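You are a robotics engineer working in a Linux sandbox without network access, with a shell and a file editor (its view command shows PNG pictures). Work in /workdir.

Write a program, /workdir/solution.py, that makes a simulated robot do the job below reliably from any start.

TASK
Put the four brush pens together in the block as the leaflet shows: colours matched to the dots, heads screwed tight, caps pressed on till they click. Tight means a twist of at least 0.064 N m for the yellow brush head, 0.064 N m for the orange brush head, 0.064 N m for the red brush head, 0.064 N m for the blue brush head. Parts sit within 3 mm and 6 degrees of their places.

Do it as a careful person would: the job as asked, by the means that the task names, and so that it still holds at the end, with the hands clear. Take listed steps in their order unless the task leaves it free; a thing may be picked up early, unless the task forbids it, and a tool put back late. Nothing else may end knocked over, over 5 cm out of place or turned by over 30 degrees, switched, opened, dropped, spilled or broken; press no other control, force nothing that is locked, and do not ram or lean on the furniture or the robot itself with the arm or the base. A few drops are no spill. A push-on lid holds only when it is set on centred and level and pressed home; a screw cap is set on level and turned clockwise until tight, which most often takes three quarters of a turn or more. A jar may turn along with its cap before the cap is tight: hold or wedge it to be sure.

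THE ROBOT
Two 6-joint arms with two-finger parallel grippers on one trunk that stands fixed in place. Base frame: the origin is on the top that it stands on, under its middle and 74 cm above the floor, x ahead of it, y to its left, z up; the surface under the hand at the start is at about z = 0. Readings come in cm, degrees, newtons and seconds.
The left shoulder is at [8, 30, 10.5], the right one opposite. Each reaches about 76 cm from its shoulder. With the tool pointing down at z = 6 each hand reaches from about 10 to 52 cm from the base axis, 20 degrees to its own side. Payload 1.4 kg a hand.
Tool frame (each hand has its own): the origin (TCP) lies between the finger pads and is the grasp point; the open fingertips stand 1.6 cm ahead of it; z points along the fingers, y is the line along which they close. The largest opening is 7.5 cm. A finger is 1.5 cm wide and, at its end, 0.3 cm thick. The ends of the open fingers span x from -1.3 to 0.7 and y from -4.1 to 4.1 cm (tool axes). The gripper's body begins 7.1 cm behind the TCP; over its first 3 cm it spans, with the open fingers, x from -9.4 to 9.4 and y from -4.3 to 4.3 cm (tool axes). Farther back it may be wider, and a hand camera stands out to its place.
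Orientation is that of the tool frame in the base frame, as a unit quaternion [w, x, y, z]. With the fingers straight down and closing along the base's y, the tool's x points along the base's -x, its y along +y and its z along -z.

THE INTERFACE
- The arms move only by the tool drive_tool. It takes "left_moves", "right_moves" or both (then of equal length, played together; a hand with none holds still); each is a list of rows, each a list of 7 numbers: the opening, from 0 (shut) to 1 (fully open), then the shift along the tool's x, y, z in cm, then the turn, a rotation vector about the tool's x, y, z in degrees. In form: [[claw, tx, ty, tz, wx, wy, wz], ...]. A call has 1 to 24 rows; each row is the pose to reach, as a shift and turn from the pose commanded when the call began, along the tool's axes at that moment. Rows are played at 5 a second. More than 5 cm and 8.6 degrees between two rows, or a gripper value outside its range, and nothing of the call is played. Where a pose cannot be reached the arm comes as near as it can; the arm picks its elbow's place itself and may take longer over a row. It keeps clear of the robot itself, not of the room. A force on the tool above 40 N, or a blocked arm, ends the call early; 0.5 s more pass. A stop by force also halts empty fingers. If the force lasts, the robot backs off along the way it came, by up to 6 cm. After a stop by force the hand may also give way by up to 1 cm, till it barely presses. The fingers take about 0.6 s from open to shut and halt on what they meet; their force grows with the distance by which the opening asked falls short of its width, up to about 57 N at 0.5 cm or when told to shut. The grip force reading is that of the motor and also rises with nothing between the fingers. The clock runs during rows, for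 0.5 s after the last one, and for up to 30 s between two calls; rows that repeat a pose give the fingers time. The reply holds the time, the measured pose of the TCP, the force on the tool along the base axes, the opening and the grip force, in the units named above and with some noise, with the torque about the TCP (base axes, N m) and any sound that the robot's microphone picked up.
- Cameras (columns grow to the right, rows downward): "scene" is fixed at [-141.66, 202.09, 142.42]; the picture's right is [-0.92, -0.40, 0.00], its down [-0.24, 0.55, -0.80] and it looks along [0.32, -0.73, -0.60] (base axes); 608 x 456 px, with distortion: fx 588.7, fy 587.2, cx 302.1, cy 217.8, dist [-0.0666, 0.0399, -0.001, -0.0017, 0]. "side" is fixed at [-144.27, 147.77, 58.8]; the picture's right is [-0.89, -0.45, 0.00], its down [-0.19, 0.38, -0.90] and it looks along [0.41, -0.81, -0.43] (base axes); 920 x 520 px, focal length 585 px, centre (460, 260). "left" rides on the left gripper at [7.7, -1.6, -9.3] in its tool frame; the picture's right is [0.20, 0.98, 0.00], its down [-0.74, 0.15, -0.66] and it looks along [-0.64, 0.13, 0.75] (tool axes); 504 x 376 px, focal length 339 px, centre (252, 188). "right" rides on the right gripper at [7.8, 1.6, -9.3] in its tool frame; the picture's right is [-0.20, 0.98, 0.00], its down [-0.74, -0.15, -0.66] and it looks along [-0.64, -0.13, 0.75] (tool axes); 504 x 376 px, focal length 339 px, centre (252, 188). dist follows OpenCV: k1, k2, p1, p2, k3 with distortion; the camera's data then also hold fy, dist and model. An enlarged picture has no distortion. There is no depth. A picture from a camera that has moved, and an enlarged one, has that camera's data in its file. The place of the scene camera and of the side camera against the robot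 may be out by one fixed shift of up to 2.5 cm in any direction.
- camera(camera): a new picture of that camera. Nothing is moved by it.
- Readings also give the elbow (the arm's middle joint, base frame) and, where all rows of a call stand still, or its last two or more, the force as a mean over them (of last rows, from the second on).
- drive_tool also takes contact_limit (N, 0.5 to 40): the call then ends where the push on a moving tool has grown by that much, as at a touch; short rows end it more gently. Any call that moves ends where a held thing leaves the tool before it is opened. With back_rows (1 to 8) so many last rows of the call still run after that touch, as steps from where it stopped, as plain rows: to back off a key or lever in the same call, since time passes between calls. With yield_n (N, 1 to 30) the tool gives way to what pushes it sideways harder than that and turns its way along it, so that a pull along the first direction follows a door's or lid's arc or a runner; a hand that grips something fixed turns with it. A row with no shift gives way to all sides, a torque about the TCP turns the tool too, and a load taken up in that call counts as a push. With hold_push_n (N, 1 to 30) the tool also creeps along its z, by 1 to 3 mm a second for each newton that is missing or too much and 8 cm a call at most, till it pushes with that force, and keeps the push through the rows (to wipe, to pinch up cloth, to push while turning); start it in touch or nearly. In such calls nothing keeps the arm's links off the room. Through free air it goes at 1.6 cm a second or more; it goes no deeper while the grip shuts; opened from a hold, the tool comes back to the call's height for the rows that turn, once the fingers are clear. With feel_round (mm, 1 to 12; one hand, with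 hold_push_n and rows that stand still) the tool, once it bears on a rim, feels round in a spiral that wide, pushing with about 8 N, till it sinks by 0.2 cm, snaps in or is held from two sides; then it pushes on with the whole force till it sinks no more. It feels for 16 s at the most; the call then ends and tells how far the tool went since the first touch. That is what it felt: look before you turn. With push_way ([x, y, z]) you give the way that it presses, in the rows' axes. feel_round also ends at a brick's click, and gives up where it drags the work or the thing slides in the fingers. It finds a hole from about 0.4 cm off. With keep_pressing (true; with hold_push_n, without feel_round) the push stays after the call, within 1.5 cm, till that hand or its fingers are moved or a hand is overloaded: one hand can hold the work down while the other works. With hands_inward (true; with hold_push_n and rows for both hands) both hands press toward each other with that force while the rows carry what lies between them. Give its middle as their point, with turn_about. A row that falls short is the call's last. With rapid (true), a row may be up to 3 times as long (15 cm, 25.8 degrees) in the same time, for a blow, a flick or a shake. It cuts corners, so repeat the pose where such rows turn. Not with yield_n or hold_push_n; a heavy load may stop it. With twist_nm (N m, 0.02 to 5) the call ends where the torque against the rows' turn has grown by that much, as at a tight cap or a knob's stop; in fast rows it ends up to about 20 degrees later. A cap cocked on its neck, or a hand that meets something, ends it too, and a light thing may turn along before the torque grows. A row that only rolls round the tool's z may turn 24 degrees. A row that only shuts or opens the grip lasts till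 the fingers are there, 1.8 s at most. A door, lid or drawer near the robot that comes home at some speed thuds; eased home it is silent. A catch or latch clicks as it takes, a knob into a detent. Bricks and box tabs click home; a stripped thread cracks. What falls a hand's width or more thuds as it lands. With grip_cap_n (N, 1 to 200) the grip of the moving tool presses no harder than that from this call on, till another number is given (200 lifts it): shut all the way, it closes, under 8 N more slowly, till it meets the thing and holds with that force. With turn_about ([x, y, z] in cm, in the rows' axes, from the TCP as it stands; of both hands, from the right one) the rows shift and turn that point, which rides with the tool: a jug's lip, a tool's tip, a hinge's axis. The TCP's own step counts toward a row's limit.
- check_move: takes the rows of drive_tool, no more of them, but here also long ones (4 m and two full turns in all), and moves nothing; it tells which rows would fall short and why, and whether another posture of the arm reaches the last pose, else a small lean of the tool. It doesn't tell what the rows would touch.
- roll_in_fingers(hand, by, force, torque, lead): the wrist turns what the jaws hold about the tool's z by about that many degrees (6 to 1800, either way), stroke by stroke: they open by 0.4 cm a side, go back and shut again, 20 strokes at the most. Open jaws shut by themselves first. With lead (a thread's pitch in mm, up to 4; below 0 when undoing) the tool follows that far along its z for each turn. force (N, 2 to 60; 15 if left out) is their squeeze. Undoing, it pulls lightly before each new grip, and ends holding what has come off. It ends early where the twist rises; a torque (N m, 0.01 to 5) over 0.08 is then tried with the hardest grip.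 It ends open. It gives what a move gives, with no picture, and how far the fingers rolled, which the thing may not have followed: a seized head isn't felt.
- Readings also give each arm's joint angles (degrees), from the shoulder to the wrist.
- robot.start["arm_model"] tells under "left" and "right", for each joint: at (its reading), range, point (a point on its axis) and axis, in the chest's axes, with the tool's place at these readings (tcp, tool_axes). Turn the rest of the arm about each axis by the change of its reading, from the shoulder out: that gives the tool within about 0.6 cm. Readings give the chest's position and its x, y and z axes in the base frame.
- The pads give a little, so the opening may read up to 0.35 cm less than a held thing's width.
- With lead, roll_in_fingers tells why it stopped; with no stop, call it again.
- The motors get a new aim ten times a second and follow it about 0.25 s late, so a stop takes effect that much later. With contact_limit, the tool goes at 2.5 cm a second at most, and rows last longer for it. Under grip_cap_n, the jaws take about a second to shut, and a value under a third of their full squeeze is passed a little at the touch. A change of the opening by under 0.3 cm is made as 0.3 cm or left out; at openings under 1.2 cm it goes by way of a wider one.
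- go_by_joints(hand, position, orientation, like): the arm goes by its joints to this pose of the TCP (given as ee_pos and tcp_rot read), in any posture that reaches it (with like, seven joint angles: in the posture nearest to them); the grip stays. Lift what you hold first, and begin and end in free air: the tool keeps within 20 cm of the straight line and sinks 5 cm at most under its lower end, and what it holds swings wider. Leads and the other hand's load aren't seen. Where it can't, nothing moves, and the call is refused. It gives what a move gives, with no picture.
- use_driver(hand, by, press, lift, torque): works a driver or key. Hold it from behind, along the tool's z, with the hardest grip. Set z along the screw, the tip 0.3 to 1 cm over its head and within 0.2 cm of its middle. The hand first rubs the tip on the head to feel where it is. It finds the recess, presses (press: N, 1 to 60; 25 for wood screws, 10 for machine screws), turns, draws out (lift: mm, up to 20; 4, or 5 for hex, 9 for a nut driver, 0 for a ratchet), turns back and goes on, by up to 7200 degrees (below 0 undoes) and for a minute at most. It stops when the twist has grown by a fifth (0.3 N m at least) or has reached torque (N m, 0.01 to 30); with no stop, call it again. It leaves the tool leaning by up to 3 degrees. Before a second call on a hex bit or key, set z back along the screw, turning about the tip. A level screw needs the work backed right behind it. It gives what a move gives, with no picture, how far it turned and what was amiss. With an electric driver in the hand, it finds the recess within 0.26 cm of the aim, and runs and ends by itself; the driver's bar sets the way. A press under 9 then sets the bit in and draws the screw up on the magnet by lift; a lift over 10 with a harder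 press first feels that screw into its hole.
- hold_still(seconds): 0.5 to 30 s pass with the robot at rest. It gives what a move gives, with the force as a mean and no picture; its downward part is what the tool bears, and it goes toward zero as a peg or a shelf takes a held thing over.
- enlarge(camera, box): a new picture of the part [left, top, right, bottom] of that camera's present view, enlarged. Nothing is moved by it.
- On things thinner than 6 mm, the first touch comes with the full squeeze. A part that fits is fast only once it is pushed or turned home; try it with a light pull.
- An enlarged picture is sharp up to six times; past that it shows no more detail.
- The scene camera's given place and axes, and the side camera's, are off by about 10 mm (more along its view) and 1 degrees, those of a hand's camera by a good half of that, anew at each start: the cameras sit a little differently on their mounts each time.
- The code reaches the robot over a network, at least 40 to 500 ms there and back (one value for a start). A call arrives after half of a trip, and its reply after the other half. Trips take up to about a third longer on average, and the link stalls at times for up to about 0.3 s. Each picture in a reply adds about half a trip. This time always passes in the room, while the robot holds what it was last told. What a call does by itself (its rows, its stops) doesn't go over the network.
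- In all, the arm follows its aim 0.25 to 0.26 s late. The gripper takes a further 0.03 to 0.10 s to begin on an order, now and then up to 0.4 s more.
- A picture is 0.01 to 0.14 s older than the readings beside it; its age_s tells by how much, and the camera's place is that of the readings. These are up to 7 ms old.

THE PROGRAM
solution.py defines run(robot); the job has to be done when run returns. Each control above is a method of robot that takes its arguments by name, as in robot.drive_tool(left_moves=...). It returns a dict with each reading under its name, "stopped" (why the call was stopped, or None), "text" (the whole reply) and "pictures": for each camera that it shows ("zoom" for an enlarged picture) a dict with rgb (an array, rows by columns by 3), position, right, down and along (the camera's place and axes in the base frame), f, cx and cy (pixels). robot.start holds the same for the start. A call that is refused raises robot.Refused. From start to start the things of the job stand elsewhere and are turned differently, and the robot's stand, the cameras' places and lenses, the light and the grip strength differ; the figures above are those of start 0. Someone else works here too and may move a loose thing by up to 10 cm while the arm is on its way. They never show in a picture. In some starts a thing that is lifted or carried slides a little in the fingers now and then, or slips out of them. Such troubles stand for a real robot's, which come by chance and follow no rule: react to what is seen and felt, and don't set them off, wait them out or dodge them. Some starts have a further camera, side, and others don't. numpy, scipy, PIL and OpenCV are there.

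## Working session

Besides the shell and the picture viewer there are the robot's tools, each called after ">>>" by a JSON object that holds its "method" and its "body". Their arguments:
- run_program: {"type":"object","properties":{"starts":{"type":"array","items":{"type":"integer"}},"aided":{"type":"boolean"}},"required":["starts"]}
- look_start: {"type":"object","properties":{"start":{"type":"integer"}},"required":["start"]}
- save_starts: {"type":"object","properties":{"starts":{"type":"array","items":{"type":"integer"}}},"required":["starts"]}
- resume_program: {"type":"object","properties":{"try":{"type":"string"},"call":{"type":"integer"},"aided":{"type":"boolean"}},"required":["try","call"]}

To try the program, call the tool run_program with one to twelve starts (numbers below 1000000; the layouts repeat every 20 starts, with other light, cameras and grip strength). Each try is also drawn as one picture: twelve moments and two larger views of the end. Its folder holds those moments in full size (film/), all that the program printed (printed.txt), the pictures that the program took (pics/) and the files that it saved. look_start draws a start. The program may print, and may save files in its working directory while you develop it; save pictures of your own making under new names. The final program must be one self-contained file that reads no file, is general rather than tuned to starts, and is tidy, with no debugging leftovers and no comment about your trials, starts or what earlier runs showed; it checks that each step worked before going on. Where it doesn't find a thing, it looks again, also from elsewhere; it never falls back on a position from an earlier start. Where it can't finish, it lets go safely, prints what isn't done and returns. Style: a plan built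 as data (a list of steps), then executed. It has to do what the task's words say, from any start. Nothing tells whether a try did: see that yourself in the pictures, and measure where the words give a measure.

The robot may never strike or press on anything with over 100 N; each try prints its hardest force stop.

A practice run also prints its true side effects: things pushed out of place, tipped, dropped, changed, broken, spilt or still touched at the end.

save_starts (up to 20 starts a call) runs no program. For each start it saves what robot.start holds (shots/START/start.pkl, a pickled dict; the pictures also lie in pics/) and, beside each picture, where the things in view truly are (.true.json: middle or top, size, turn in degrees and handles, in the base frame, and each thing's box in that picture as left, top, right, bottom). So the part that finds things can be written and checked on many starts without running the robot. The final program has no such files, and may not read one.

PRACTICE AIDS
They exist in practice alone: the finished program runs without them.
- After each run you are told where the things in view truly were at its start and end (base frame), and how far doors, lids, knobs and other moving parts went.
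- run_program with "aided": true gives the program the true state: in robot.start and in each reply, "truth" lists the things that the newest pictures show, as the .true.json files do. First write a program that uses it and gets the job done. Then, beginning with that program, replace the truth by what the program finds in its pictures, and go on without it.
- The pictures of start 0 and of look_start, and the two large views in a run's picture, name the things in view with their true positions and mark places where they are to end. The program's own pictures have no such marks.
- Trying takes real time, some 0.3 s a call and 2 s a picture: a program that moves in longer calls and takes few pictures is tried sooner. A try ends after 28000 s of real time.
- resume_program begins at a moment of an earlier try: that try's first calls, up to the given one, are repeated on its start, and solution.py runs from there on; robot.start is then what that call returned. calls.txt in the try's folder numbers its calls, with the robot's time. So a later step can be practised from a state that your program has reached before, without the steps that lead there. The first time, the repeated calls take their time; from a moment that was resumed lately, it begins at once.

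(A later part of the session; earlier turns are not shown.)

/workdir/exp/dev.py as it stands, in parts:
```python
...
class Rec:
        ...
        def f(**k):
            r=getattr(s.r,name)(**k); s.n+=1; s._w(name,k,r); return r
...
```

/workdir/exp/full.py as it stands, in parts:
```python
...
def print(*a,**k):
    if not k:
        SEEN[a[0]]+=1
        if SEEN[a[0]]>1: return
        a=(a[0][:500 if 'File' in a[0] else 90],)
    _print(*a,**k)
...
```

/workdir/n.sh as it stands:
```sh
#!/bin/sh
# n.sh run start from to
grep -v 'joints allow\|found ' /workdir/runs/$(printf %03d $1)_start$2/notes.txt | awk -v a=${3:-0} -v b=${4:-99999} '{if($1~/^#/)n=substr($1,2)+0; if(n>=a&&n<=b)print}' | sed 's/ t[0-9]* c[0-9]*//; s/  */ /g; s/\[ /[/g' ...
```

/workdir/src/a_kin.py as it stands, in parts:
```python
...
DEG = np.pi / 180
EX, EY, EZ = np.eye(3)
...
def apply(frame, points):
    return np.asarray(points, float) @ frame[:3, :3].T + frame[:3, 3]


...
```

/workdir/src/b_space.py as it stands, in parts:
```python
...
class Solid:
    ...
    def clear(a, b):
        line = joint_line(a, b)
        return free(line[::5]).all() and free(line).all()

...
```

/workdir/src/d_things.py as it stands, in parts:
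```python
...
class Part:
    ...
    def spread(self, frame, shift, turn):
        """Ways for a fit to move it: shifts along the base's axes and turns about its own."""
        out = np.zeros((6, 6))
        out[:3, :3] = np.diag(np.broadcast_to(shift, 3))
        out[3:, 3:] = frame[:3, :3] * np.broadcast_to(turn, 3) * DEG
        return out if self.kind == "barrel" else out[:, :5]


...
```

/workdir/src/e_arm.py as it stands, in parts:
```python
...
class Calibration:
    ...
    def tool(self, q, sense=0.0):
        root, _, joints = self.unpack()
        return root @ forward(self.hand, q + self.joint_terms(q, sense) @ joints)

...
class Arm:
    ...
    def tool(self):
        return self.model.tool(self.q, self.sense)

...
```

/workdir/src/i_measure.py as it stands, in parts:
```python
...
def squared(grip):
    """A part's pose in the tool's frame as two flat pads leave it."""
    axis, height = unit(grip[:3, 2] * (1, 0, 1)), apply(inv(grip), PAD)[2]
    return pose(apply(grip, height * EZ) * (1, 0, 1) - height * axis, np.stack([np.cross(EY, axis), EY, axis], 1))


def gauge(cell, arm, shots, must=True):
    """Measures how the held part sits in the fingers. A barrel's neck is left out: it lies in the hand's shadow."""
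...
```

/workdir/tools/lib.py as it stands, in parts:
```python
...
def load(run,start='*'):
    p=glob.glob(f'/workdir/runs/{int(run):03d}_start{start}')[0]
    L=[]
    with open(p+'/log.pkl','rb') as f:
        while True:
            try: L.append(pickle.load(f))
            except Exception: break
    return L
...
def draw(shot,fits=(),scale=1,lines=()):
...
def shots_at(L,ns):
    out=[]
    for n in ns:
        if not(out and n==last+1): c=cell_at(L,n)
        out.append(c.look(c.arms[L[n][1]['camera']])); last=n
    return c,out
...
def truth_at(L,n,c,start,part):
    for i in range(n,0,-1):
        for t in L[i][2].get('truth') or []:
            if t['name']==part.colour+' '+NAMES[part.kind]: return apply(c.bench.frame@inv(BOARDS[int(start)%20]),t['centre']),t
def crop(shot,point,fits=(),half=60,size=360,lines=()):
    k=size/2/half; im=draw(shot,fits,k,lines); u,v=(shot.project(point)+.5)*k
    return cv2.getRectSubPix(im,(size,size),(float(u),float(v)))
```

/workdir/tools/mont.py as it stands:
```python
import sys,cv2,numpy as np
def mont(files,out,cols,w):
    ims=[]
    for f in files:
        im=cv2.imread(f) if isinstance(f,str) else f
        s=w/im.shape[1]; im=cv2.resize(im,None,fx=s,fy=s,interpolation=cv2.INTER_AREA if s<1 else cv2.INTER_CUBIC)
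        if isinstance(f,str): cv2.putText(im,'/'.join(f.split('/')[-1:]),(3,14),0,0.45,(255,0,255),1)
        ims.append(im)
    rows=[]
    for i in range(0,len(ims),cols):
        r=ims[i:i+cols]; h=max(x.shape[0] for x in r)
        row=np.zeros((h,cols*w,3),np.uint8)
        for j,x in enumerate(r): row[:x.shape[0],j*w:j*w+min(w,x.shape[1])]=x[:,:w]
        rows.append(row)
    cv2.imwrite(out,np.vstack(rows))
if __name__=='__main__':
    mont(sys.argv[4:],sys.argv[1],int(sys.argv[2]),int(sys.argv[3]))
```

```bash
cd /workdir && ./n.sh 17 22 300 396 | grep -v 'sureness\|poor look' | cut -c1-130
```

```text
#300 feel yellow barrel 0.22 [-0.05 0.24 2.72] [-2. 1.2 3.7] T[0. 0. 2.8] y-94 t2/2
#301 feel yellow barrel 0.28 [-0.08 0.24 2.71] [0. -1.2 8.6] T[0. 0. 2.8] y-94 t2/2
#302 feel yellow barrel 0.34 [-0.13 0.28 2.73] [-0.7 -1.4 7.2] T[0. 0. 2.8] y-94 t3/3
#303 feel yellow barrel 0.40 [-0.16 0.3 2.71] [-1.5 -1.4 7.9] T[0. 0. 2.8] y-95 t3/3
#304 feel yellow barrel 0.46 [-0.13 0.3 2.71] [-0.3 -1. 9.4] T[0. 0. 2.8] y-95 t3/3
#305 feel yellow barrel 0.52 [-0.11 0.3 2.71] [-0.8 -1.3 8.8] T[0. 0. 2.8] y-95 t3/3
#306 feel yellow barrel 0.58 [-0.22 0.34 2.68] [-1.6 -0.7 8.5] T[0. 0. 2.8] y-95 t4/4
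#307 feel yellow barrel 0.64 [-0.24 0.32 2.68] [-3. 0.8 7. ] T[0. 0. 2.8] y-95 t5/5
#310 gauge yellow barrel 0.89 142 0.45 [-0.27 0.24 0.06 0.97 1.32 0. ]
#310 reached yellow barrel 0.56 2.81 T[0. 0. 2.8] y-95 t3/3
#313 gauge yellow barrel 0.82 155 0.46 [-0.14 0.21 -0.13 0.79 1.17 -0. ]
#313 line up yellow barrel err[0.2 0.13 0. ] tilt2 [0.24 -0.07 0. -0.12 -1.88 -0.7 ] 0.00
#315 lower 3.64 [0.09 0.1 -0.11] [1.2 -2. 0.4] 1.40
#316 lower 3.35 [0.11 0.07 0.02] [1.1 -1.4 1.1] 0.40
#317 lower 3.05 [0.01 0.03 0.05] [0.5 -1.1 0.8] 1.10
#318 feel yellow barrel 0.00 [-0.3 0.21 2.68] [-1. 0.97 2.67] T[0. 0. 2.8] y-94 t1/1
#319 feel yellow barrel 0.10 [-0.28 0.18 2.65] [-1.9 0.6 2.4] T[0. 0. 2.8] y-95 t1/1
#320 feel yellow barrel 0.16 [-0.28 0.19 2.65] [-2. 0.4 7. ] T[0. 0. 2.8] y-95 t1/1
#321 feel yellow barrel 0.22 [-0.33 0.19 2.65] [-2.3 0.6 4.9] T[0. 0. 2.8] y-95 t1/1
#322 feel yellow barrel 0.28 [-0.34 0.18 2.64] [-1. -0.6 7.2] T[0. 0. 2.8] y-95 t2/2
#323 feel yellow barrel 0.34 [-0.46 0.24 2.63] [-1.2 0.3 8.2] T[0. 0. 2.8] y-95 t2/2
#324 feel yellow barrel 0.40 [-0.41 0.26 2.66] [-0.8 -0.7 8.9] T[0. 0. 2.8] y-95 t2/2
#327 gauge yellow barrel 0.84 120 0.48 [0.25 0.29 0. 1.07 -1.17 -0. ]
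#327 reached yellow barrel 0.22 2.70 T[0. 0. 2.8] y-95 t1/1
#328 feel yellow barrel 0.00 [-0.3 0.22 2.66] [-0.6 0.3 2. ] T[0. 0. 2.8] y-94 t2/2
#329 feel yellow barrel 0.10 [-0.37 0.27 2.64] [-1.4 0.3 3.3] T[0. 0. 2.8] y-95 t3/3
#330 feel yellow barrel 0.16 [-0.36 0.24 2.64] [-1.8 0.1 6. ] T[0. 0. 2.8] y-95 t3/3
#331 feel yellow barrel 0.22 [-0.38 0.25 2.67] [0.7 -1.3 6.3] T[0. 0. 2.8] y-95 t3/3
#332 feel yellow barrel 0.28 [-0.48 0.28 2.63] [-1. -1.2 8.4] T[0. 0. 2.8] y-95 t3/3
#333 feel yellow barrel 0.34 [-0.47 0.26 2.61] [-2. 0.3 6.6] T[0. 0. 2.8] y-95 t3/3
#334 feel yellow barrel 0.40 [-0.46 0.22 2.63] [-0.4 -0.8 8.3] T[0. 0. 2.8] y-95 t3/3
#335 feel yellow barrel 0.46 [-0.47 0.21 2.63] [-1.1 -1.6 9.2] T[0. 0. 2.8] y-95 t3/3
#336 feel yellow barrel 0.52 [-0.42 0.19 2.63] [-0.4 -1.1 9.4] T[0. 0. 2.8] y-95 t3/3
#337 feel yellow barrel 0.58 [-0.46 0.21 2.65] [-1.2 -1.2 8. ] T[0. 0. 2.8] y-95 t4/4
#338 feel yellow barrel 0.64 [-0.44 0.23 2.63] [-1.8 -0.4 9.3] T[0. 0. 2.8] y-95 t4/4
#341 gauge yellow barrel 0.83 118 0.47 [-0.05 0.29 0.08 1.19 0.11 -0. ]
#341 reached yellow barrel 0.19 2.75 T[0. 0. 2.8] y-95 t2/2
#344 gauge yellow barrel 0.80 144 0.47 [0.05 0.31 -0.21 1.11 0.15 -0. ]
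#344 line up yellow barrel err[0.38 0.14 -0.11] tilt1 [-0.12 -0.11 0.31 -0.44 0.57 -0.1 ] 0.00
#346 lower 3.69 [-0.15 -0.12 -0.19] [1.6 -1.8 -0.1] 0.40
#347 lower 3.37 [-0.13 -0.01 -0.11] [1.4 -1. 0.3] -0.10
#348 lower 3.05 [0.02 -0.01 -0.01] [0.9 -1. 0.4] 0.30
#349 feel yellow barrel 0.00 [-0.33 0.29 2.56] [0.39 -0.1 1.68] T[0. 0. 2.8] y-94 t3/3
#352 gauge yellow barrel 0.83 117 0.48 [-0.1 0.29 0.01 1.16 0.2 -0. ]
#352 reached yellow barrel 0.17 2.58 T[0. 0. 2.8] y-94 t2/2
#354 push [-0.15 0.08 2.49] 0.06 8.12 [0.1 0. 8.3] 1.73
#355 push [-0.09 0.18 2.44] 0.05 10.33 [0. 0.8 9.6] 1.73
#356 push [-0.13 0.16 2.43] 0.01 12.81 [-0.1 -0.6 12.3] 1.73
#357 push [-0.17 0.14 2.39] 0.03 15.03 [0. 0.5 12. ] 1.73
#358 push [-0.21 0.09 2.37] 0.02 17.40 [-0.7 0.8 13.7] 1.73
#359 push [-0.29 0.18 2.33] 0.04 19.57 [-0.8 0.9 15.8] 1.73
#360 push [-0.27 0.24 2.26] 0.07 21.35 [-0.8 0.6 18.6] 1.73
#361 push [-0.28 0.29 2.18] 0.08 22.05 [0.2 1.1 19.7] 1.73
#362 push [-0.4 0.37 2.03] 0.15 22.21 [-0.5 0. 21. ] 1.73
#364 TROUBLE the yellow barrel does not go in
#370 gauge yellow barrel 0.79 115 0.36 [-0.5 0.27 0.19 1.23 1.31 -0. ]
#370 line up yellow barrel err[-0.06 0.07 -0.05] tilt2 [0.77 0.02 -0.13 -0.25 -1.66 0.11] 0.00
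#373 gauge yellow barrel 0.68 100 0.35 [-0.05 0.2 -0.06 0.92 -0.06 0. ]
#373 line up yellow barrel err[-0.06 0.12 -0. ] tilt1 [0.27 0.07 0.2 0.19 -0.37 -0. ] 0.00
#375 lower 3.63 [-0.25 0.15 -0.23] [0.5 -0.2 0.6] -1.90
#376 lower 3.34 [-0.06 0.03 -0.06] [1.5 -0.4 0.3] 0.60
#377 lower 3.05 [0.05 -0.08 0.05] [0.6 -0.5 0.5] 0.30
#378 feel yellow barrel 0.00 [-0.19 0.26 2.64] [0.07 0.35 2.85] T[0. 0. 2.8] y-95 t1/1
#379 feel yellow barrel 0.10 [-0.24 0.22 2.66] [-1.2 1. 2.6] T[0. 0. 2.8] y-95 t1/1
#380 feel yellow barrel 0.16 [-0.24 0.23 2.65] [-0.7 1.3 5.2] T[0. 0. 2.8] y-95 t1/1
#381 feel yellow barrel 0.22 [-0.25 0.21 2.64] [-0.5 0.1 6.7] T[0. 0. 2.8] y-95 t2/2
#382 feel yellow barrel 0.28 [-0.41 0.18 2.62] [-2.7 1.1 4.5] T[0. 0. 2.8] y-95 t2/2
#383 feel yellow barrel 0.34 [-0.43 0.18 2.62] [-1.3 0.5 6.1] T[0. 0. 2.8] y-95 t2/2
#384 feel yellow barrel 0.40 [-0.4 0.13 2.63] [-0.2 -0.6 5.6] T[0. 0. 2.8] y-95 t2/2
#387 gauge yellow barrel 0.70 76 0.34 [0.01 0.16 0.01 0.44 0.5 -0. ]
#387 reached yellow barrel 0.12 2.68 T[0. 0. 2.8] y-94 t1/1
#388 feel yellow barrel 0.00 [-0.17 0.09 2.67] [0.08 0.55 -0.83] T[0. 0. 2.8] y-94 t1/1
#389 feel yellow barrel 0.10 [-0.14 0.13 2.59] [0.1 -0.8 1.7] T[0. 0. 2.7] y-95 t1/1
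#392 gauge yellow barrel 0.75 79 0.35 [0.03 0.19 0.01 0.26 -0.17 -0. ]
#392 reached yellow barrel 0.05 2.35 T[0. 0. 2.4] y-94 t0/0
#394 push [-0.01 0.12 2.21] 0.14 1.32 [1.4 -0.7 0.9] 1.73
#395 push [-0.04 0.06 1.98] 0.24 1.70 [0.7 -0.4 1. ] 1.73
#396 push [-0.03 0.01 1.49] 0.49 1.61 [-0.2 0.2 1.3] 1.73
```

```bash
cd /workdir && cat tools/tr.py; cat tools/held.py; cat tools/pics.py; sed -n 60,140p tools/lib.py; python tools/tr.py 17:22:280:400:yellow_barrel; ./n.sh 17 22 270 300 | grep -v 'sureness\|poor look' | cut -c1-130
```

```text
exec(open('/workdir/tools/lib.py').read())
for a in sys.argv[1:]:
    r,s,n0,n1,*names=a.split(':'); L=load(r,s); print(a)
    for i in range(int(n0),int(n1)+1):
        n,k,R=L[i]; T={t['name']:t for t in R.get('truth') or []}; h='left' if 'left_moves' in k or k.get('camera')=='left' or k.get('hand')=='left' else 'right'
        o=[i,n[:3],h[0]]
        if n[0] in 'dg': o+=[R['t'],R[h+'_ee_pos'],R[h+'_grip_width'],R[h+'_gripper_force'],k.get('grip_cap_n','')]
        for nm in names:
            c,kd=nm.split('_'); t=T.get(c+' '+NAMES[kd]); o.append('|' if not t else '| %s y%d t%d'%(t['centre'],t['yaw'],t['tilt']))
        print(*[str(x).replace(', ',' ') for x in o])
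exec(open('/workdir/tools/lib.py').read())
FITS=[]; _F=Fit
class Fit(_F):
    def __init__(s,*a,**k): super().__init__(*a,**k); FITS.append(s)
ims=[]
for a in sys.argv[1:]:
    r,s,ns=a.split(':'); L=load(r,s); ns=list(map(int,ns.split(','))); c,shots=shots_at(L,ns); arm=[a for a in c.arms.values() if a.load][0]; p=arm.load; B=FITS[-len(ns):]
    fit_pen(c,shots,c.bench.pen(p)); gauge(c,arm,shots,False); t=truth_at(L,ns[-1],c,s,p); print(a,p.middle-t[0],t[1]['tilt'],[(round(b.match,2),b.count) for b in B])
    f=min(FITS[-4:],key=lambda f:np.abs(f.frame-p.frame).max())
    for sh in shots: ims.append(crop(sh,p.middle,[f]+B,half=int(min(188,.75*(p.length+2)*339/np.linalg.norm(sh.camera[:3,3]-p.middle))),size=376))
mont(ims,'/workdir/view/a.png',4,376)
exec(open('/workdir/tools/lib.py').read())
ims=[]
for a in sys.argv[1:]:
    r,s,ns=a.split(':'); L=load(r,s)
    for n in map(int,ns.split(',')):
        im=np.ascontiguousarray(rgb_of(list(L[n][2]['pictures'].values())[0])[:,:,::-1]); cv2.putText(im,f'{s}#{n}',(3,14),0,.5,(255,0,255)); ims.append(im)
c=2 if len(ims)<5 else 3
mont(ims,'/workdir/view/a.png',c,1512//c)
    return pose(t['centre'],R)@pose([0,0,-LENGTH[kind]/2])
def moves(L,h):
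    cmd=reading_pose(L[0][2],h); out=[]
    for i,(n,k,r) in enumerate(L):
        if n=='go_by_joints' and k['hand']==h: w,x,y,z=k['orientation']; cmd=pose(k['position'],Rotation.from_quat([x,y,z,w]).as_matrix())
        if n=='drive_tool' and h+'_moves' in k:
            P=np.array([cmd]+[cmd@nudge(np.array(x[1:])*np.repeat([1,DEG],3)) for x in k[h+'_moves']]); cmd=P[-1]
            out.append((i,solve(h,P)[0],solve(h,reading_pose(r,h))[0],r,k))
            if r['stopped']: cmd=reading_pose(r,h)
    return out
exec(open('/workdir/exp/dev.py').read())
class Fake:
    def __init__(s,L,n):
        s.L,s.n=L,n; s.start=pickle.load(open('/workdir/shots/0/start.pkl','rb'))
    def camera(s,camera,**k):
        r=s.L[s.n][2]; s.n+=1; [rgb_of(p) for p in r['pictures'].values()]; return r
    enlarge=camera
def cell_at(L,n): return put_state(Cell(Fake(L,n)),L[n][2]['state'])
def shots_at(L,ns):
    out=[]
    for n in ns:
        if not(out and n==last+1): c=cell_at(L,n)
        out.append(c.look(c.arms[L[n][1]['camera']])); last=n
    return c,out
BOARDS=pickle.load(open('/workdir/exp/boards.pkl','rb'))
def truth_at(L,n,c,start,part):
    for i in range(n,0,-1):
        for t in L[i][2].get('truth') or []:
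            if t['name']==part.colour+' '+NAMES[part.kind]: return apply(c.bench.frame@inv(BOARDS[int(start)%20]),t['centre']),t
def crop(shot,point,fits=(),half=60,size=360,lines=()):
    k=size/2/half; im=draw(shot,fits,k,lines); u,v=(shot.project(point)+.5)*k
    return cv2.getRectSubPix(im,(size,size),(float(u),float(v)))
17:22:280:400:yellow_barrel
280 dri r 438.8 [27.46 3.2 7.91] 7.49 0.1  | [35.4 8.6 10.5] y-94 t1
281 cam l | [35.4 8.6 10.5] y-94 t1
282 cam r | [35.4 8.6 10.5] y-94 t1
283 dri l 440.8 [34.65 8.88 13.14] 1.73 21.6  | [34.9 8.5 10.3] y-95 t1
284 dri l 442.0 [34.66 8.82 12.73] 1.73 21.2  | [34.9 8.5 9.8] y-94 t1
285 dri l 442.9 [34.91 8.86 12.62] 1.73 21.2  | [35.1 8.4 9.8] y-94 t1
286 dri l 443.9 [34.88 8.93 12.3] 1.73 21.2  | [35.1 8.5 9.4] y-94 t1
287 dri l 445.9 [34.69 9.02 11.99] 1.73 21.4  | [34.9 8.6 9.2] y-94 t1
288 dri l 447.4 [34.86 9.09 12.02] 1.73 21.0  | [35.0 8.6 9.2] y-94 t2
289 dri l 449.0 [34.87 9.11 12.0] 1.73 20.9  | [35.0 8.6 9.2] y-95 t2
290 dri l 450.8 [34.9 9.17 11.98] 1.73 20.9  | [35.0 8.6 9.2] y-95 t2
291 dri l 452.7 [34.95 9.2 11.98] 1.73 21.3  | [35.0 8.6 9.2] y-95 t2
292 dri l 454.9 [34.96 9.22 12.0] 1.73 20.6  | [35.1 8.7 9.2] y-94 t2
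293 dri l 457.2 [34.96 9.27 12.0] 1.73 21.0  | [35.1 8.8 9.2] y-94 t2
294 dri l 458.4 [34.82 9.15 11.98] 1.73 21.5  | [35.1 8.8 9.2] y-94 t1
295 cam l | [35.1 8.8 9.2] y-94 t1
296 cam r | [35.1 8.8 9.2] y-94 t1
297 dri l 461.4 [34.98 9.22 11.96] 1.73 21.2  | [35.2 8.7 9.2] y-94 t2
298 dri l 462.9 [35.06 9.2 11.97] 1.73 21.4  | [35.2 8.7 9.2] y-94 t2
299 dri l 464.5 [35.07 9.23 11.97] 1.73 21.0  | [35.2 8.7 9.2] y-94 t2
300 dri l 466.2 [35.03 9.27 11.97] 1.73 21.7  | [35.2 8.8 9.2] y-94 t2
301 dri l 468.2 [35.01 9.24 11.96] 1.73 20.9  | [35.1 8.7 9.2] y-94 t2
302 dri l 470.4 [34.98 9.3 11.99] 1.73 21.3  | [35.1 8.8 9.2] y-94 t3
303 dri l 472.7 [34.99 9.3 11.97] 1.73 21.6  | [35.1 8.8 9.2] y-95 t3
304 dri l 475.3 [35.02 9.31 11.97] 1.73 20.7  | [35.1 8.8 9.2] y-95 t3
305 dri l 478.1 [35.04 9.32 11.97] 1.73 21.1  | [35.1 8.8 9.2] y-95 t3
306 dri l 480.8 [34.97 9.31 11.95] 1.76 21.2  | [35.0 8.8 9.2] y-95 t4
307 dri l 483.8 [34.97 9.31 11.95] 1.73 21.2  | [34.9 8.8 9.2] y-95 t5
308 dri l 484.8 [34.74 9.14 11.99] 1.73 21.9  | [34.9 8.8 9.2] y-95 t3
309 cam l | [34.9 8.8 9.2] y-95 t3
310 cam r | [34.9 8.8 9.2] y-95 t3
311 dri l 487.6 [34.98 8.99 13.3] 1.73 21.4  | [35.2 8.6 10.4] y-94 t2
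312 cam l | [35.2 8.6 10.4] y-94 t2
313 cam r | [35.2 8.6 10.4] y-94 t2
314 dri l 489.3 [35.1 9.03 13.2] 1.73 20.9  | [35.3 8.7 10.4] y-94 t1
315 dri l 490.3 [35.14 9.04 12.79] 1.73 21.5  | [35.4 8.7 10.0] y-94 t1
316 dri l 491.2 [35.13 9.03 12.62] 1.73 20.8  | [35.4 8.7 9.8] y-94 t1
317 dri l 492.2 [35.04 8.98 12.36] 1.73 20.6  | [35.3 8.6 9.5] y-94 t1
318 dri l 494.2 [34.77 9.09 11.94] 1.73 21.2  | [35.0 8.7 9.2] y-94 t1
319 dri l 495.7 [34.89 9.15 11.92] 1.73 21.1  | [35.1 8.7 9.2] y-95 t1
320 dri l 497.3 [34.9 9.18 11.92] 1.73 21.3  | [35.1 8.7 9.2] y-95 t1
321 dri l 499.1 [34.87 9.18 11.92] 1.73 21.7  | [35.0 8.7 9.2] y-95 t1
322 dri l 501.2 [34.91 9.16 11.92] 1.73 21.9  | [35.0 8.7 9.2] y-95 t2
323 dri l 503.4 [34.8 9.24 11.91] 1.73 21.2  | [34.9 8.8 9.2] y-95 t2
324 dri l 505.7 [34.85 9.27 11.94] 1.73 21.4  | [35.0 8.8 9.2] y-95 t2
325 dri l 506.9 [34.87 9.02 11.98] 1.73 21.5  | [35.1 8.7 9.2] y-95 t1
326 cam l | [35.1 8.7 9.2] y-95 t1
327 cam r | [35.1 8.7 9.2] y-95 t1
328 dri l 509.9 [34.75 9.15 11.96] 1.73 21.7  | [34.9 8.7 9.2] y-94 t2
329 dri l 511.5 [34.74 9.2 11.95] 1.73 21.4  | [34.9 8.7 9.2] y-95 t3
330 dri l 513.0 [34.75 9.19 11.95] 1.73 21.6  | [34.8 8.7 9.2] y-95 t3
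331 dri l 514.8 [34.74 9.18 11.98] 1.73 20.8  | [34.8 8.7 9.2] y-95 t3
332 dri l 516.8 [34.65 9.22 11.94] 1.73 21.0  | [34.7 8.7 9.2] y-95 t3
333 dri l 518.9 [34.69 9.2 11.93] 1.73 21.3  | [34.7 8.7 9.2] y-95 t3
334 dri l 521.3 [34.72 9.19 11.95] 1.73 21.6  | [34.8 8.7 9.2] y-95 t3
335 dri l 523.9 [34.72 9.15 11.95] 1.73 21.1  | [34.8 8.7 9.2] y-95 t3
336 dri l 526.6 [34.74 9.16 11.95] 1.73 21.2  | [34.8 8.7 9.2] y-95 t3
337 dri l 529.4 [34.75 9.19 11.98] 1.73 21.6  | [34.8 8.7 9.2] y-95 t4
338 dri l 532.5 [34.78 9.18 11.96] 1.73 21.0  | [34.8 8.7 9.2] y-95 t4
339 dri l 533.5 [34.76 8.95 11.93] 1.73 21.8  | [34.9 8.6 9.2] y-95 t2
340 cam l | [34.9 8.6 9.2] y-95 t2
341 cam r | [35.0 8.6 9.2] y-95 t2
342 dri l 536.1 [34.92 8.93 13.09] 1.73 21.3  | [35.2 8.6 10.2] y-95 t1
343 cam l | [35.2 8.6 10.2] y-95 t1
344 cam r | [35.2 8.6 10.2] y-95 t1
345 dri l 538.2 [34.86 8.92 13.44] 1.73 20.9  | [35.0 8.4 10.6] y-95 t2
346 dri l 539.3 [34.83 8.91 12.93] 1.73 21.3  | [34.9 8.4 10.1] y-94 t2
347 dri l 540.3 [34.84 9.0 12.68] 1.73 20.8  | [34.9 8.5 9.8] y-94 t2
348 dri l 541.2 [34.95 8.99 12.46] 1.73 21.0  | [35.1 8.5 9.6] y-94 t2
349 dri l 543.2 [34.68 9.19 11.99] 1.73 21.7  | [34.8 8.8 9.2] y-94 t3
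350 dri l 544.4 [34.84 9.01 11.96] 1.73 20.8  | [35.0 8.6 9.2] y-94 t2
351 cam l | [35.0 8.6 9.2] y-94 t2
352 cam r | [35.0 8.6 9.2] y-94 t2
353 dri l 546.4 [34.82 8.99 11.96] 1.73 27.5 28.0 | [35.0 8.6 9.2] y-94 t2
354 dri l 547.6 [34.72 8.97 11.9] 1.73 27.3  | [35.0 8.6 9.2] y-94 t2
355 dri l 548.6 [34.78 9.06 11.85] 1.73 26.9  | [35.0 8.6 9.2] y-94 t2
356 dri l 549.5 [34.74 9.04 11.84] 1.73 27.2  | [35.0 8.6 9.2] y-94 t2
357 dri l 550.5 [34.7 9.03 11.81] 1.73 27.6  | [35.0 8.6 9.2] y-94 t2
358 dri l 551.5 [34.66 8.98 11.79] 1.73 27.2  | [35.0 8.6 9.2] y-94 t2
359 dri l 552.4 [34.58 9.07 11.75] 1.73 27.3  | [35.0 8.6 9.2] y-94 t2
360 dri l 553.4 [34.6 9.12 11.68] 1.73 27.3  | [35.0 8.6 9.2] y-94 t2
361 dri l 554.3 [34.59 9.17 11.6] 1.73 26.8  | [35.0 8.6 9.2] y-94 t2
362 dri l 555.3 [34.47 9.25 11.45] 1.73 27.2  | [35.0 8.6 9.2] y-94 t2
363 dri l 557.4 [34.9 9.0 11.97] 1.73 26.9  | [35.1 8.6 9.2] y-94 t2
364 dri l 559.4 [34.93 9.07 13.55] 1.73 27.2  | [35.0 8.6 10.7] y-94 t2
365 dri l 560.2 [35.01 9.01 14.52] 1.73 27.5  | [35.1 8.5 11.7] y-94 t2
366 dri l 561.1 [34.79 8.88 14.35] 1.73 27.7  | [35.0 8.5 11.6] y-94 t2
367 dri l 562.3 [34.77 9.02 13.35] 1.73 27.6  | [34.9 8.6 10.6] y-95 t2
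368 dri r 567.1 [30.51 -5.71 18.53] 7.49 0.0  | [34.9 8.6 10.6] y-95 t2
369 cam l | [34.9 8.6 10.6] y-95 t2
370 cam r | [34.9 8.6 10.6] y-95 t2
371 dri l 568.9 [35.17 9.02 13.06] 1.73 27.5  | [35.3 8.5 10.2] y-95 t1
372 cam l | [35.3 8.5 10.2] y-95 t1
373 cam r | [35.3 8.5 10.2] y-95 t1
374 dri l 570.8 [35.29 8.98 13.17] 1.73 27.6  | [35.5 8.7 10.4] y-94 t1
375 dri l 571.9 [35.21 9.1 12.65] 1.73 28.2  | [35.4 8.8 9.9] y-94 t1
376 dri l 572.9 [35.35 8.98 12.53] 1.73 28.1  | [35.6 8.6 9.7] y-94 t1
377 dri l 573.9 [35.41 8.86 12.34] 1.73 27.9  | [35.7 8.5 9.6] y-94 t1
378 dri l 575.8 [35.22 9.09 11.89] 1.73 27.2  | [35.5 8.8 9.2] y-95 t1
379 dri l 577.4 [35.29 9.16 11.91] 1.73 26.9  | [35.5 8.7 9.2] y-95 t1
380 dri l 579.0 [35.29 9.17 11.9] 1.73 27.3  | [35.5 8.7 9.2] y-95 t1
381 dri l 580.7 [35.32 9.17 11.9] 1.73 27.9  | [35.5 8.7 9.2] y-95 t2
382 dri l 582.9 [35.19 9.14 11.88] 1.73 27.1  | [35.3 8.7 9.2] y-95 t2
383 dri l 585.0 [35.18 9.13 11.88] 1.73 27.8  | [35.3 8.7 9.2] y-95 t2
384 dri l 587.4 [35.22 9.11 11.9] 1.73 26.9  | [35.3 8.6 9.2] y-95 t2
385 dri l 588.6 [35.19 8.91 11.92] 1.73 27.3  | [35.5 8.5 9.2] y-94 t1
386 cam l | [35.5 8.5 9.2] y-94 t1
387 cam r | [35.5 8.5 9.2] y-94 t1
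388 dri l 591.6 [35.14 8.96 11.9] 1.73 27.1  | [35.4 8.6 9.2] y-94 t1
389 dri l 593.1 [35.29 9.06 11.82] 1.73 27.6  | [35.5 8.7 9.1] y-95 t1
390 dri l 594.3 [35.25 8.9 11.58] 1.73 27.2  | [35.6 8.6 8.8] y-94 t0
391 cam l | [35.6 8.6 8.8] y-94 t0
392 cam r | [35.6 8.6 8.8] y-94 t0
393 dri l 596.4 [35.25 8.9 11.58] 1.73 27.0 28.0 | [35.6 8.6 8.8] y-94 t0
394 dri l 597.3 [35.34 9.04 11.45] 1.73 27.2  | [35.6 8.6 8.7] y-94 t1
395 dri l 598.3 [35.31 8.98 11.21] 1.73 27.1  | [35.6 8.6 8.5] y-94 t0
396 dri l 599.2 [35.31 8.92 10.73] 1.73 27.4  | [35.6 8.6 8.0] y-94 t1
397 dri l 600.2 [35.29 8.93 10.42] 1.73 27.2  | [35.6 8.6 7.7] y-94 t1
398 dri l 601.3 [35.31 8.98 10.1] 1.73 27.3  | [35.6 8.6 7.4] y-94 t1
399 dri l 602.3 [35.32 8.97 9.83] 1.73 27.8  | [35.6 8.6 7.1] y-94 t1
400 dri l 603.3 [35.26 8.92 9.58] 1.73 27.0  | [35.6 8.6 6.8] y-94 t1
#275 grip yellow barrel 1.76 [0.65 0.02 1.76] [-0.02 -0.01 -0.19] 30.00
#282 gauge yellow barrel 0.78 141 0.45 [0.37 0.2 0.02 0.62 -0.45 0. ]
#282 line up yellow barrel err[0.26 0.11 -0.05] tilt1 [-0.19 -0.13 -0.04 -0.93 0.25 -0.23] 0.00
#284 lower 3.58 [-0.31 -0.14 -0.14] [1.6 -0.6 0.3] 0.40
#285 lower 3.31 [-0.04 -0.11 0.02] [0.1 -1.6 0.7] 0.30
#286 lower 3.05 [-0.08 -0.03 -0.04] [0.1 -1.1 1.3] 0.70
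#287 feel yellow barrel 0.00 [-0.3 0.08 2.69] [0.62 -0.67 7.32] T[0. 0. 2.8] y-94 t1/1
#288 feel yellow barrel 0.10 [-0.28 0.05 2.71] [-1.1 0. 3. ] T[0. 0. 2.8] y-94 t2/2
#289 feel yellow barrel 0.16 [-0.27 0.07 2.69] [-2.4 -0.6 6.8] T[0. 0. 2.8] y-95 t2/2
#290 feel yellow barrel 0.22 [-0.24 0.1 2.67] [-2.1 -0.5 9.9] T[0. 0. 2.8] y-95 t2/2
#291 feel yellow barrel 0.28 [-0.23 0.14 2.66] [-1.2 -1.1 8.1] T[0. 0. 2.8] y-95 t2/2
#292 feel yellow barrel 0.34 [-0.21 0.17 2.69] [-0.5 -1.5 7.5] T[0. 0. 2.8] y-94 t2/2
#293 feel yellow barrel 0.40 [-0.24 0.27 2.68] [-0.2 -1.9 5.9] T[0. 0. 2.8] y-94 t2/2
#296 gauge yellow barrel 0.83 124 0.47 [0.1 0.22 0.07 0.84 -0.66 0. ]
#296 reached yellow barrel 0.24 2.77 T[0. 0. 2.8] y-94 t1/1
#297 feel yellow barrel 0.00 [-0.01 0.21 2.73] [-0.43 0.32 2.63] T[0. 0. 2.8] y-94 t2/2
#298 feel yellow barrel 0.10 [0.04 0.21 2.73] [-1.1 -0.1 2.9] T[0. 0. 2.8] y-94 t2/2
#299 feel yellow barrel 0.16 [0.03 0.2 2.73] [-1.4 0.7 3.8] T[0. 0. 2.8] y-94 t2/2
#300 feel yellow barrel 0.22 [-0.05 0.24 2.72] [-2. 1.2 3.7] T[0. 0. 2.8] y-94 t2/2
```

```bash
cd /workdir && python tools/held.py 17:22:281,282 17:22:343,344 && cat > tools/looks.py <<'E'
exec(open('/workdir/tools/lib.py').read())
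FITS=[]; _F=Fit
class Fit(_F):
    def __init__(s,*a,**k): super().__init__(*a,**k); FITS.append(s)
ims=[]
for a in sys.argv[1:]:
    r,s,ns=a.split(':'); L=load(r,s)
    for n in map(int,ns.split(',')):
        FITS.clear(); c,(sh,)=shots_at(L,[n]); f=FITS[0]
        print(n,[(round(f.match,2),f.count,(f.spread@f.error)/np.repeat([1,DEG],3)) for f in FITS[:2]])
        im=draw(sh,[f],1.5); cv2.putText(im,f'{s}#{n}',(3,14),0,.5,(255,0,255)); ims.append(im)
c=2 if len(ims)<5 else 3
mont(ims,'/workdir/view/b.png',c,1512//c)
E
python tools/looks.py 17:22:281,282,343,344
```

```text
gauge yellow barrel 0.78 141 0.45 [ 0.37  0.2   0.02  0.62 -0.45  0.  ]
17:22:281,282 [ 0.26  0.11 -0.05] 1 [(0.8, 206), (0.96, 275)]
poor look left 0.66 170
gauge yellow barrel 0.80 144 0.47 [ 0.05  0.31 -0.21  1.11  0.15 -0.  ]
17:22:343,344 [ 0.37  0.15 -0.11] 1 [(0.99, 75), (0.95, 275)]
281 [(0.8, 206, array([ 0.05,  0.01, -0.1 , -0.05, -0.05, -0.09]))]
282 [(0.96, 275, array([-0.07,  0.02,  0.  , -0.1 , -0.12, -0.07]))]
poor look left 0.66 170
343 [(0.66, 170, array([ 0.04,  0.02,  0.02, -0.01, -0.09, -0.15])), (0.5, 89, array([ 0.05, -0.03,  0.04,  0.04, -0.02, -0.06]))]
344 [(0.95, 275, array([-0.04,  0.02,  0.  , -0.07, -0.08, -0.07]))]
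```

View /workdir/view/a.png

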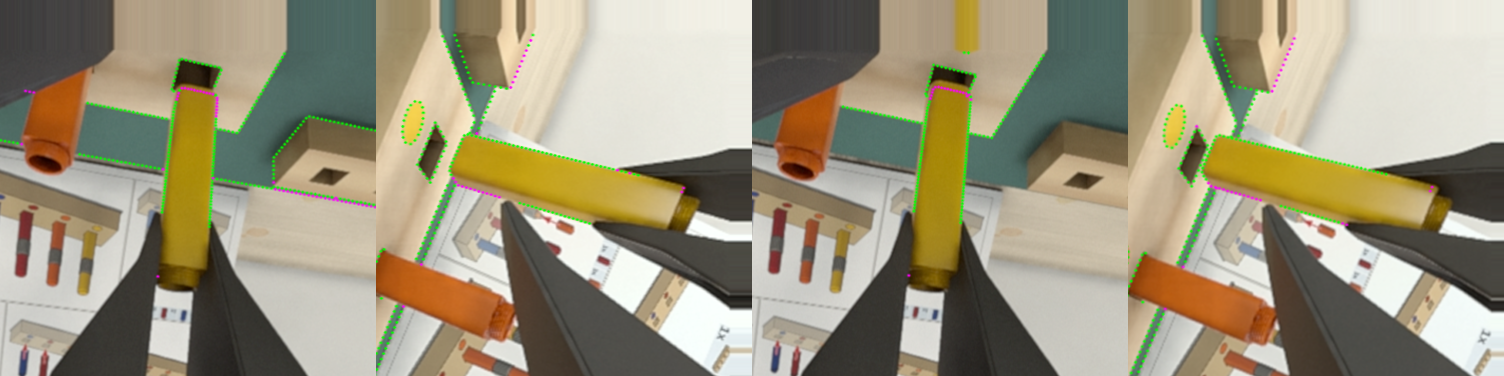

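View /workdir/view/b.png

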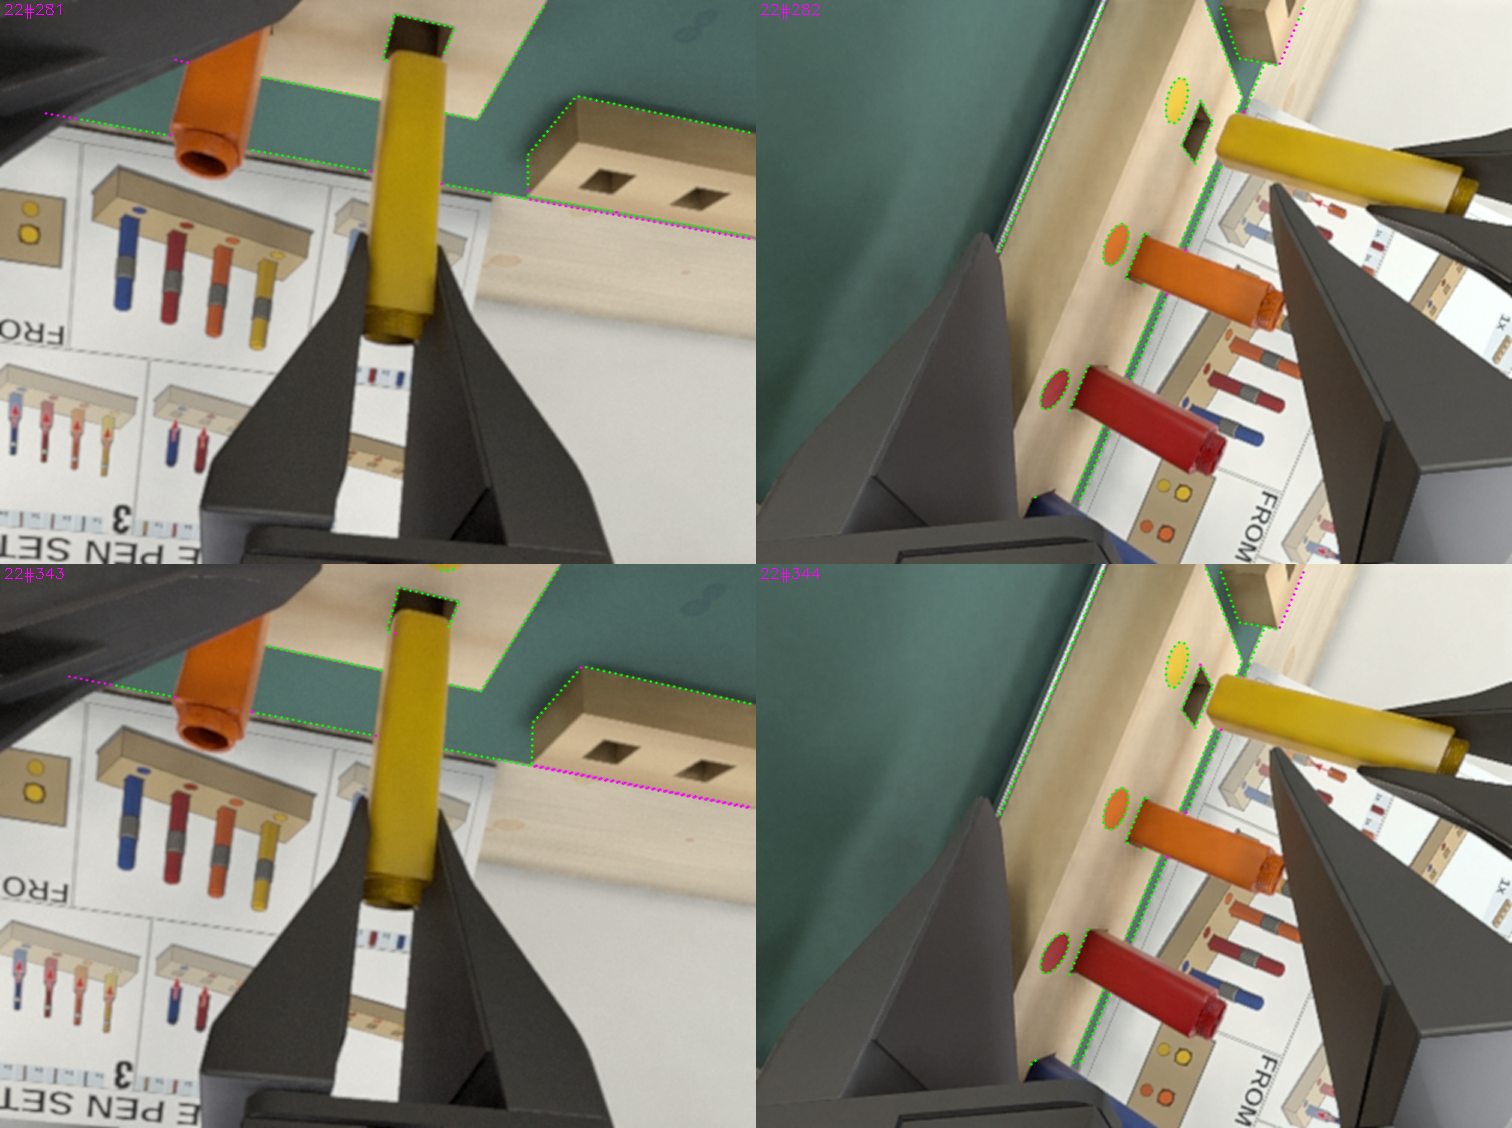

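```bash
cd /workdir && cat tools/gaugetest.py; cat > /tmp/a.py <<'E'
exec(open('/workdir/tools/lib.py').read())
FITS=[]; _F=Fit
class Fit(_F):
    def __init__(s,*a,**k): super().__init__(*a,**k); FITS.append(s)
L=load(17,22); ims=[]
for ns in ([281,282],):
    c,shots=shots_at(L,ns); arm=c.arms['left']; p=arm.load; t=truth_at(L,ns[-1],c,22,p)
    g=arm.tool@squared(arm.grip); print('prior',apply(g,4.3*EZ)-t[0])
    FITS.clear(); gauge(c,arm,shots)
    for f in FITS: print(f.quality,f.match,apply(f.frame,4.3*EZ)-t[0],f.error)
    for sh in shots:
      for f in (FITS[0],FITS[2]): ims.append(crop(sh,p.middle,[f],half=110,size=700))
mont(ims,'/workdir/view/a.png',2,700)
E
python /tmp/a.py
```

```text
exec(open('/workdir/tools/lib.py').read())
import re,time
_n=note; OUT=[]
def note(*a): OUT.append(a)
for a in sys.argv[1:]:
    r,s=a.split(':'); L=load(r,s); seen=None; o=[]
    for l in open(glob.glob(f'/workdir/runs/{int(r):03d}_start{s}')[0]+'/notes.txt'):
        m=re.match(r'#(\d+) .*line up (\w+) (\w+) err\[(.*?)\]',l)
        if ' grip ' in l: seen=None
        if not m or seen: continue
        seen=1; n=int(m[1]); ns=[i for i in range(n-3,n+1) if L[i][0]=='camera' and all(x[0] in('camera','enlarge') for x in L[i:n+1])]
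        c,shots=shots_at(L,ns); arm=[a for a in c.arms.values() if a.load][0]; p=arm.load; g=arm.grip; t=truth_at(L,n,c,s,p)
        fit_pen(c,shots,c.bench.pen(p)); t0=time.time(); gauge(c,arm,shots,False); A=p.frame; x=OUT[-1]; e=p.middle-t[0]; t0=time.time()-t0
        arm.grip=pose(PAD)@nudge(np.array([.25,0,-.35,0,10*DEG,0]))@pose(-PAD)@g; gauge(c,arm,shots,False); d=np.linalg.norm(p.frame[:3,3]-A[:3,3])
        o.append('%d%s%s%d %.2f/%d e%.2f%s'%(n,m[2][0],m[3][:3],len(ns),x[2],x[3],np.abs(e).max(),' SLIP%.2f(%.2f)'%(d,OUT[-1][2]) if d>.1 else ''))
    print(a,'; '.join(o),t0)
prior [-0.08 -0.02 -0.07]
gauge yellow barrel 0.78 141 0.45 [ 0.37  0.2   0.02  0.62 -0.45  0.  ]
0.4084122548790245 0.7675675675675676 [0.04 0.05 0.02] [ 1.04  1.04  0.62 -0.17  0.39]
0.41525181910820413 0.7554347826086957 [0.03 0.05 0.02] [ 0.96  1.    0.61 -0.15  0.33]
0.4522680426958139 0.7790055248618785 [ 0.26  0.11 -0.05] [ 1.06  1.51  0.06  0.78 -0.08]
0.44147668990926064 0.7967032967032966 [ 0.21  0.1  -0.  ] [ 0.61  2.04  0.09 -0.98  0.13]
```

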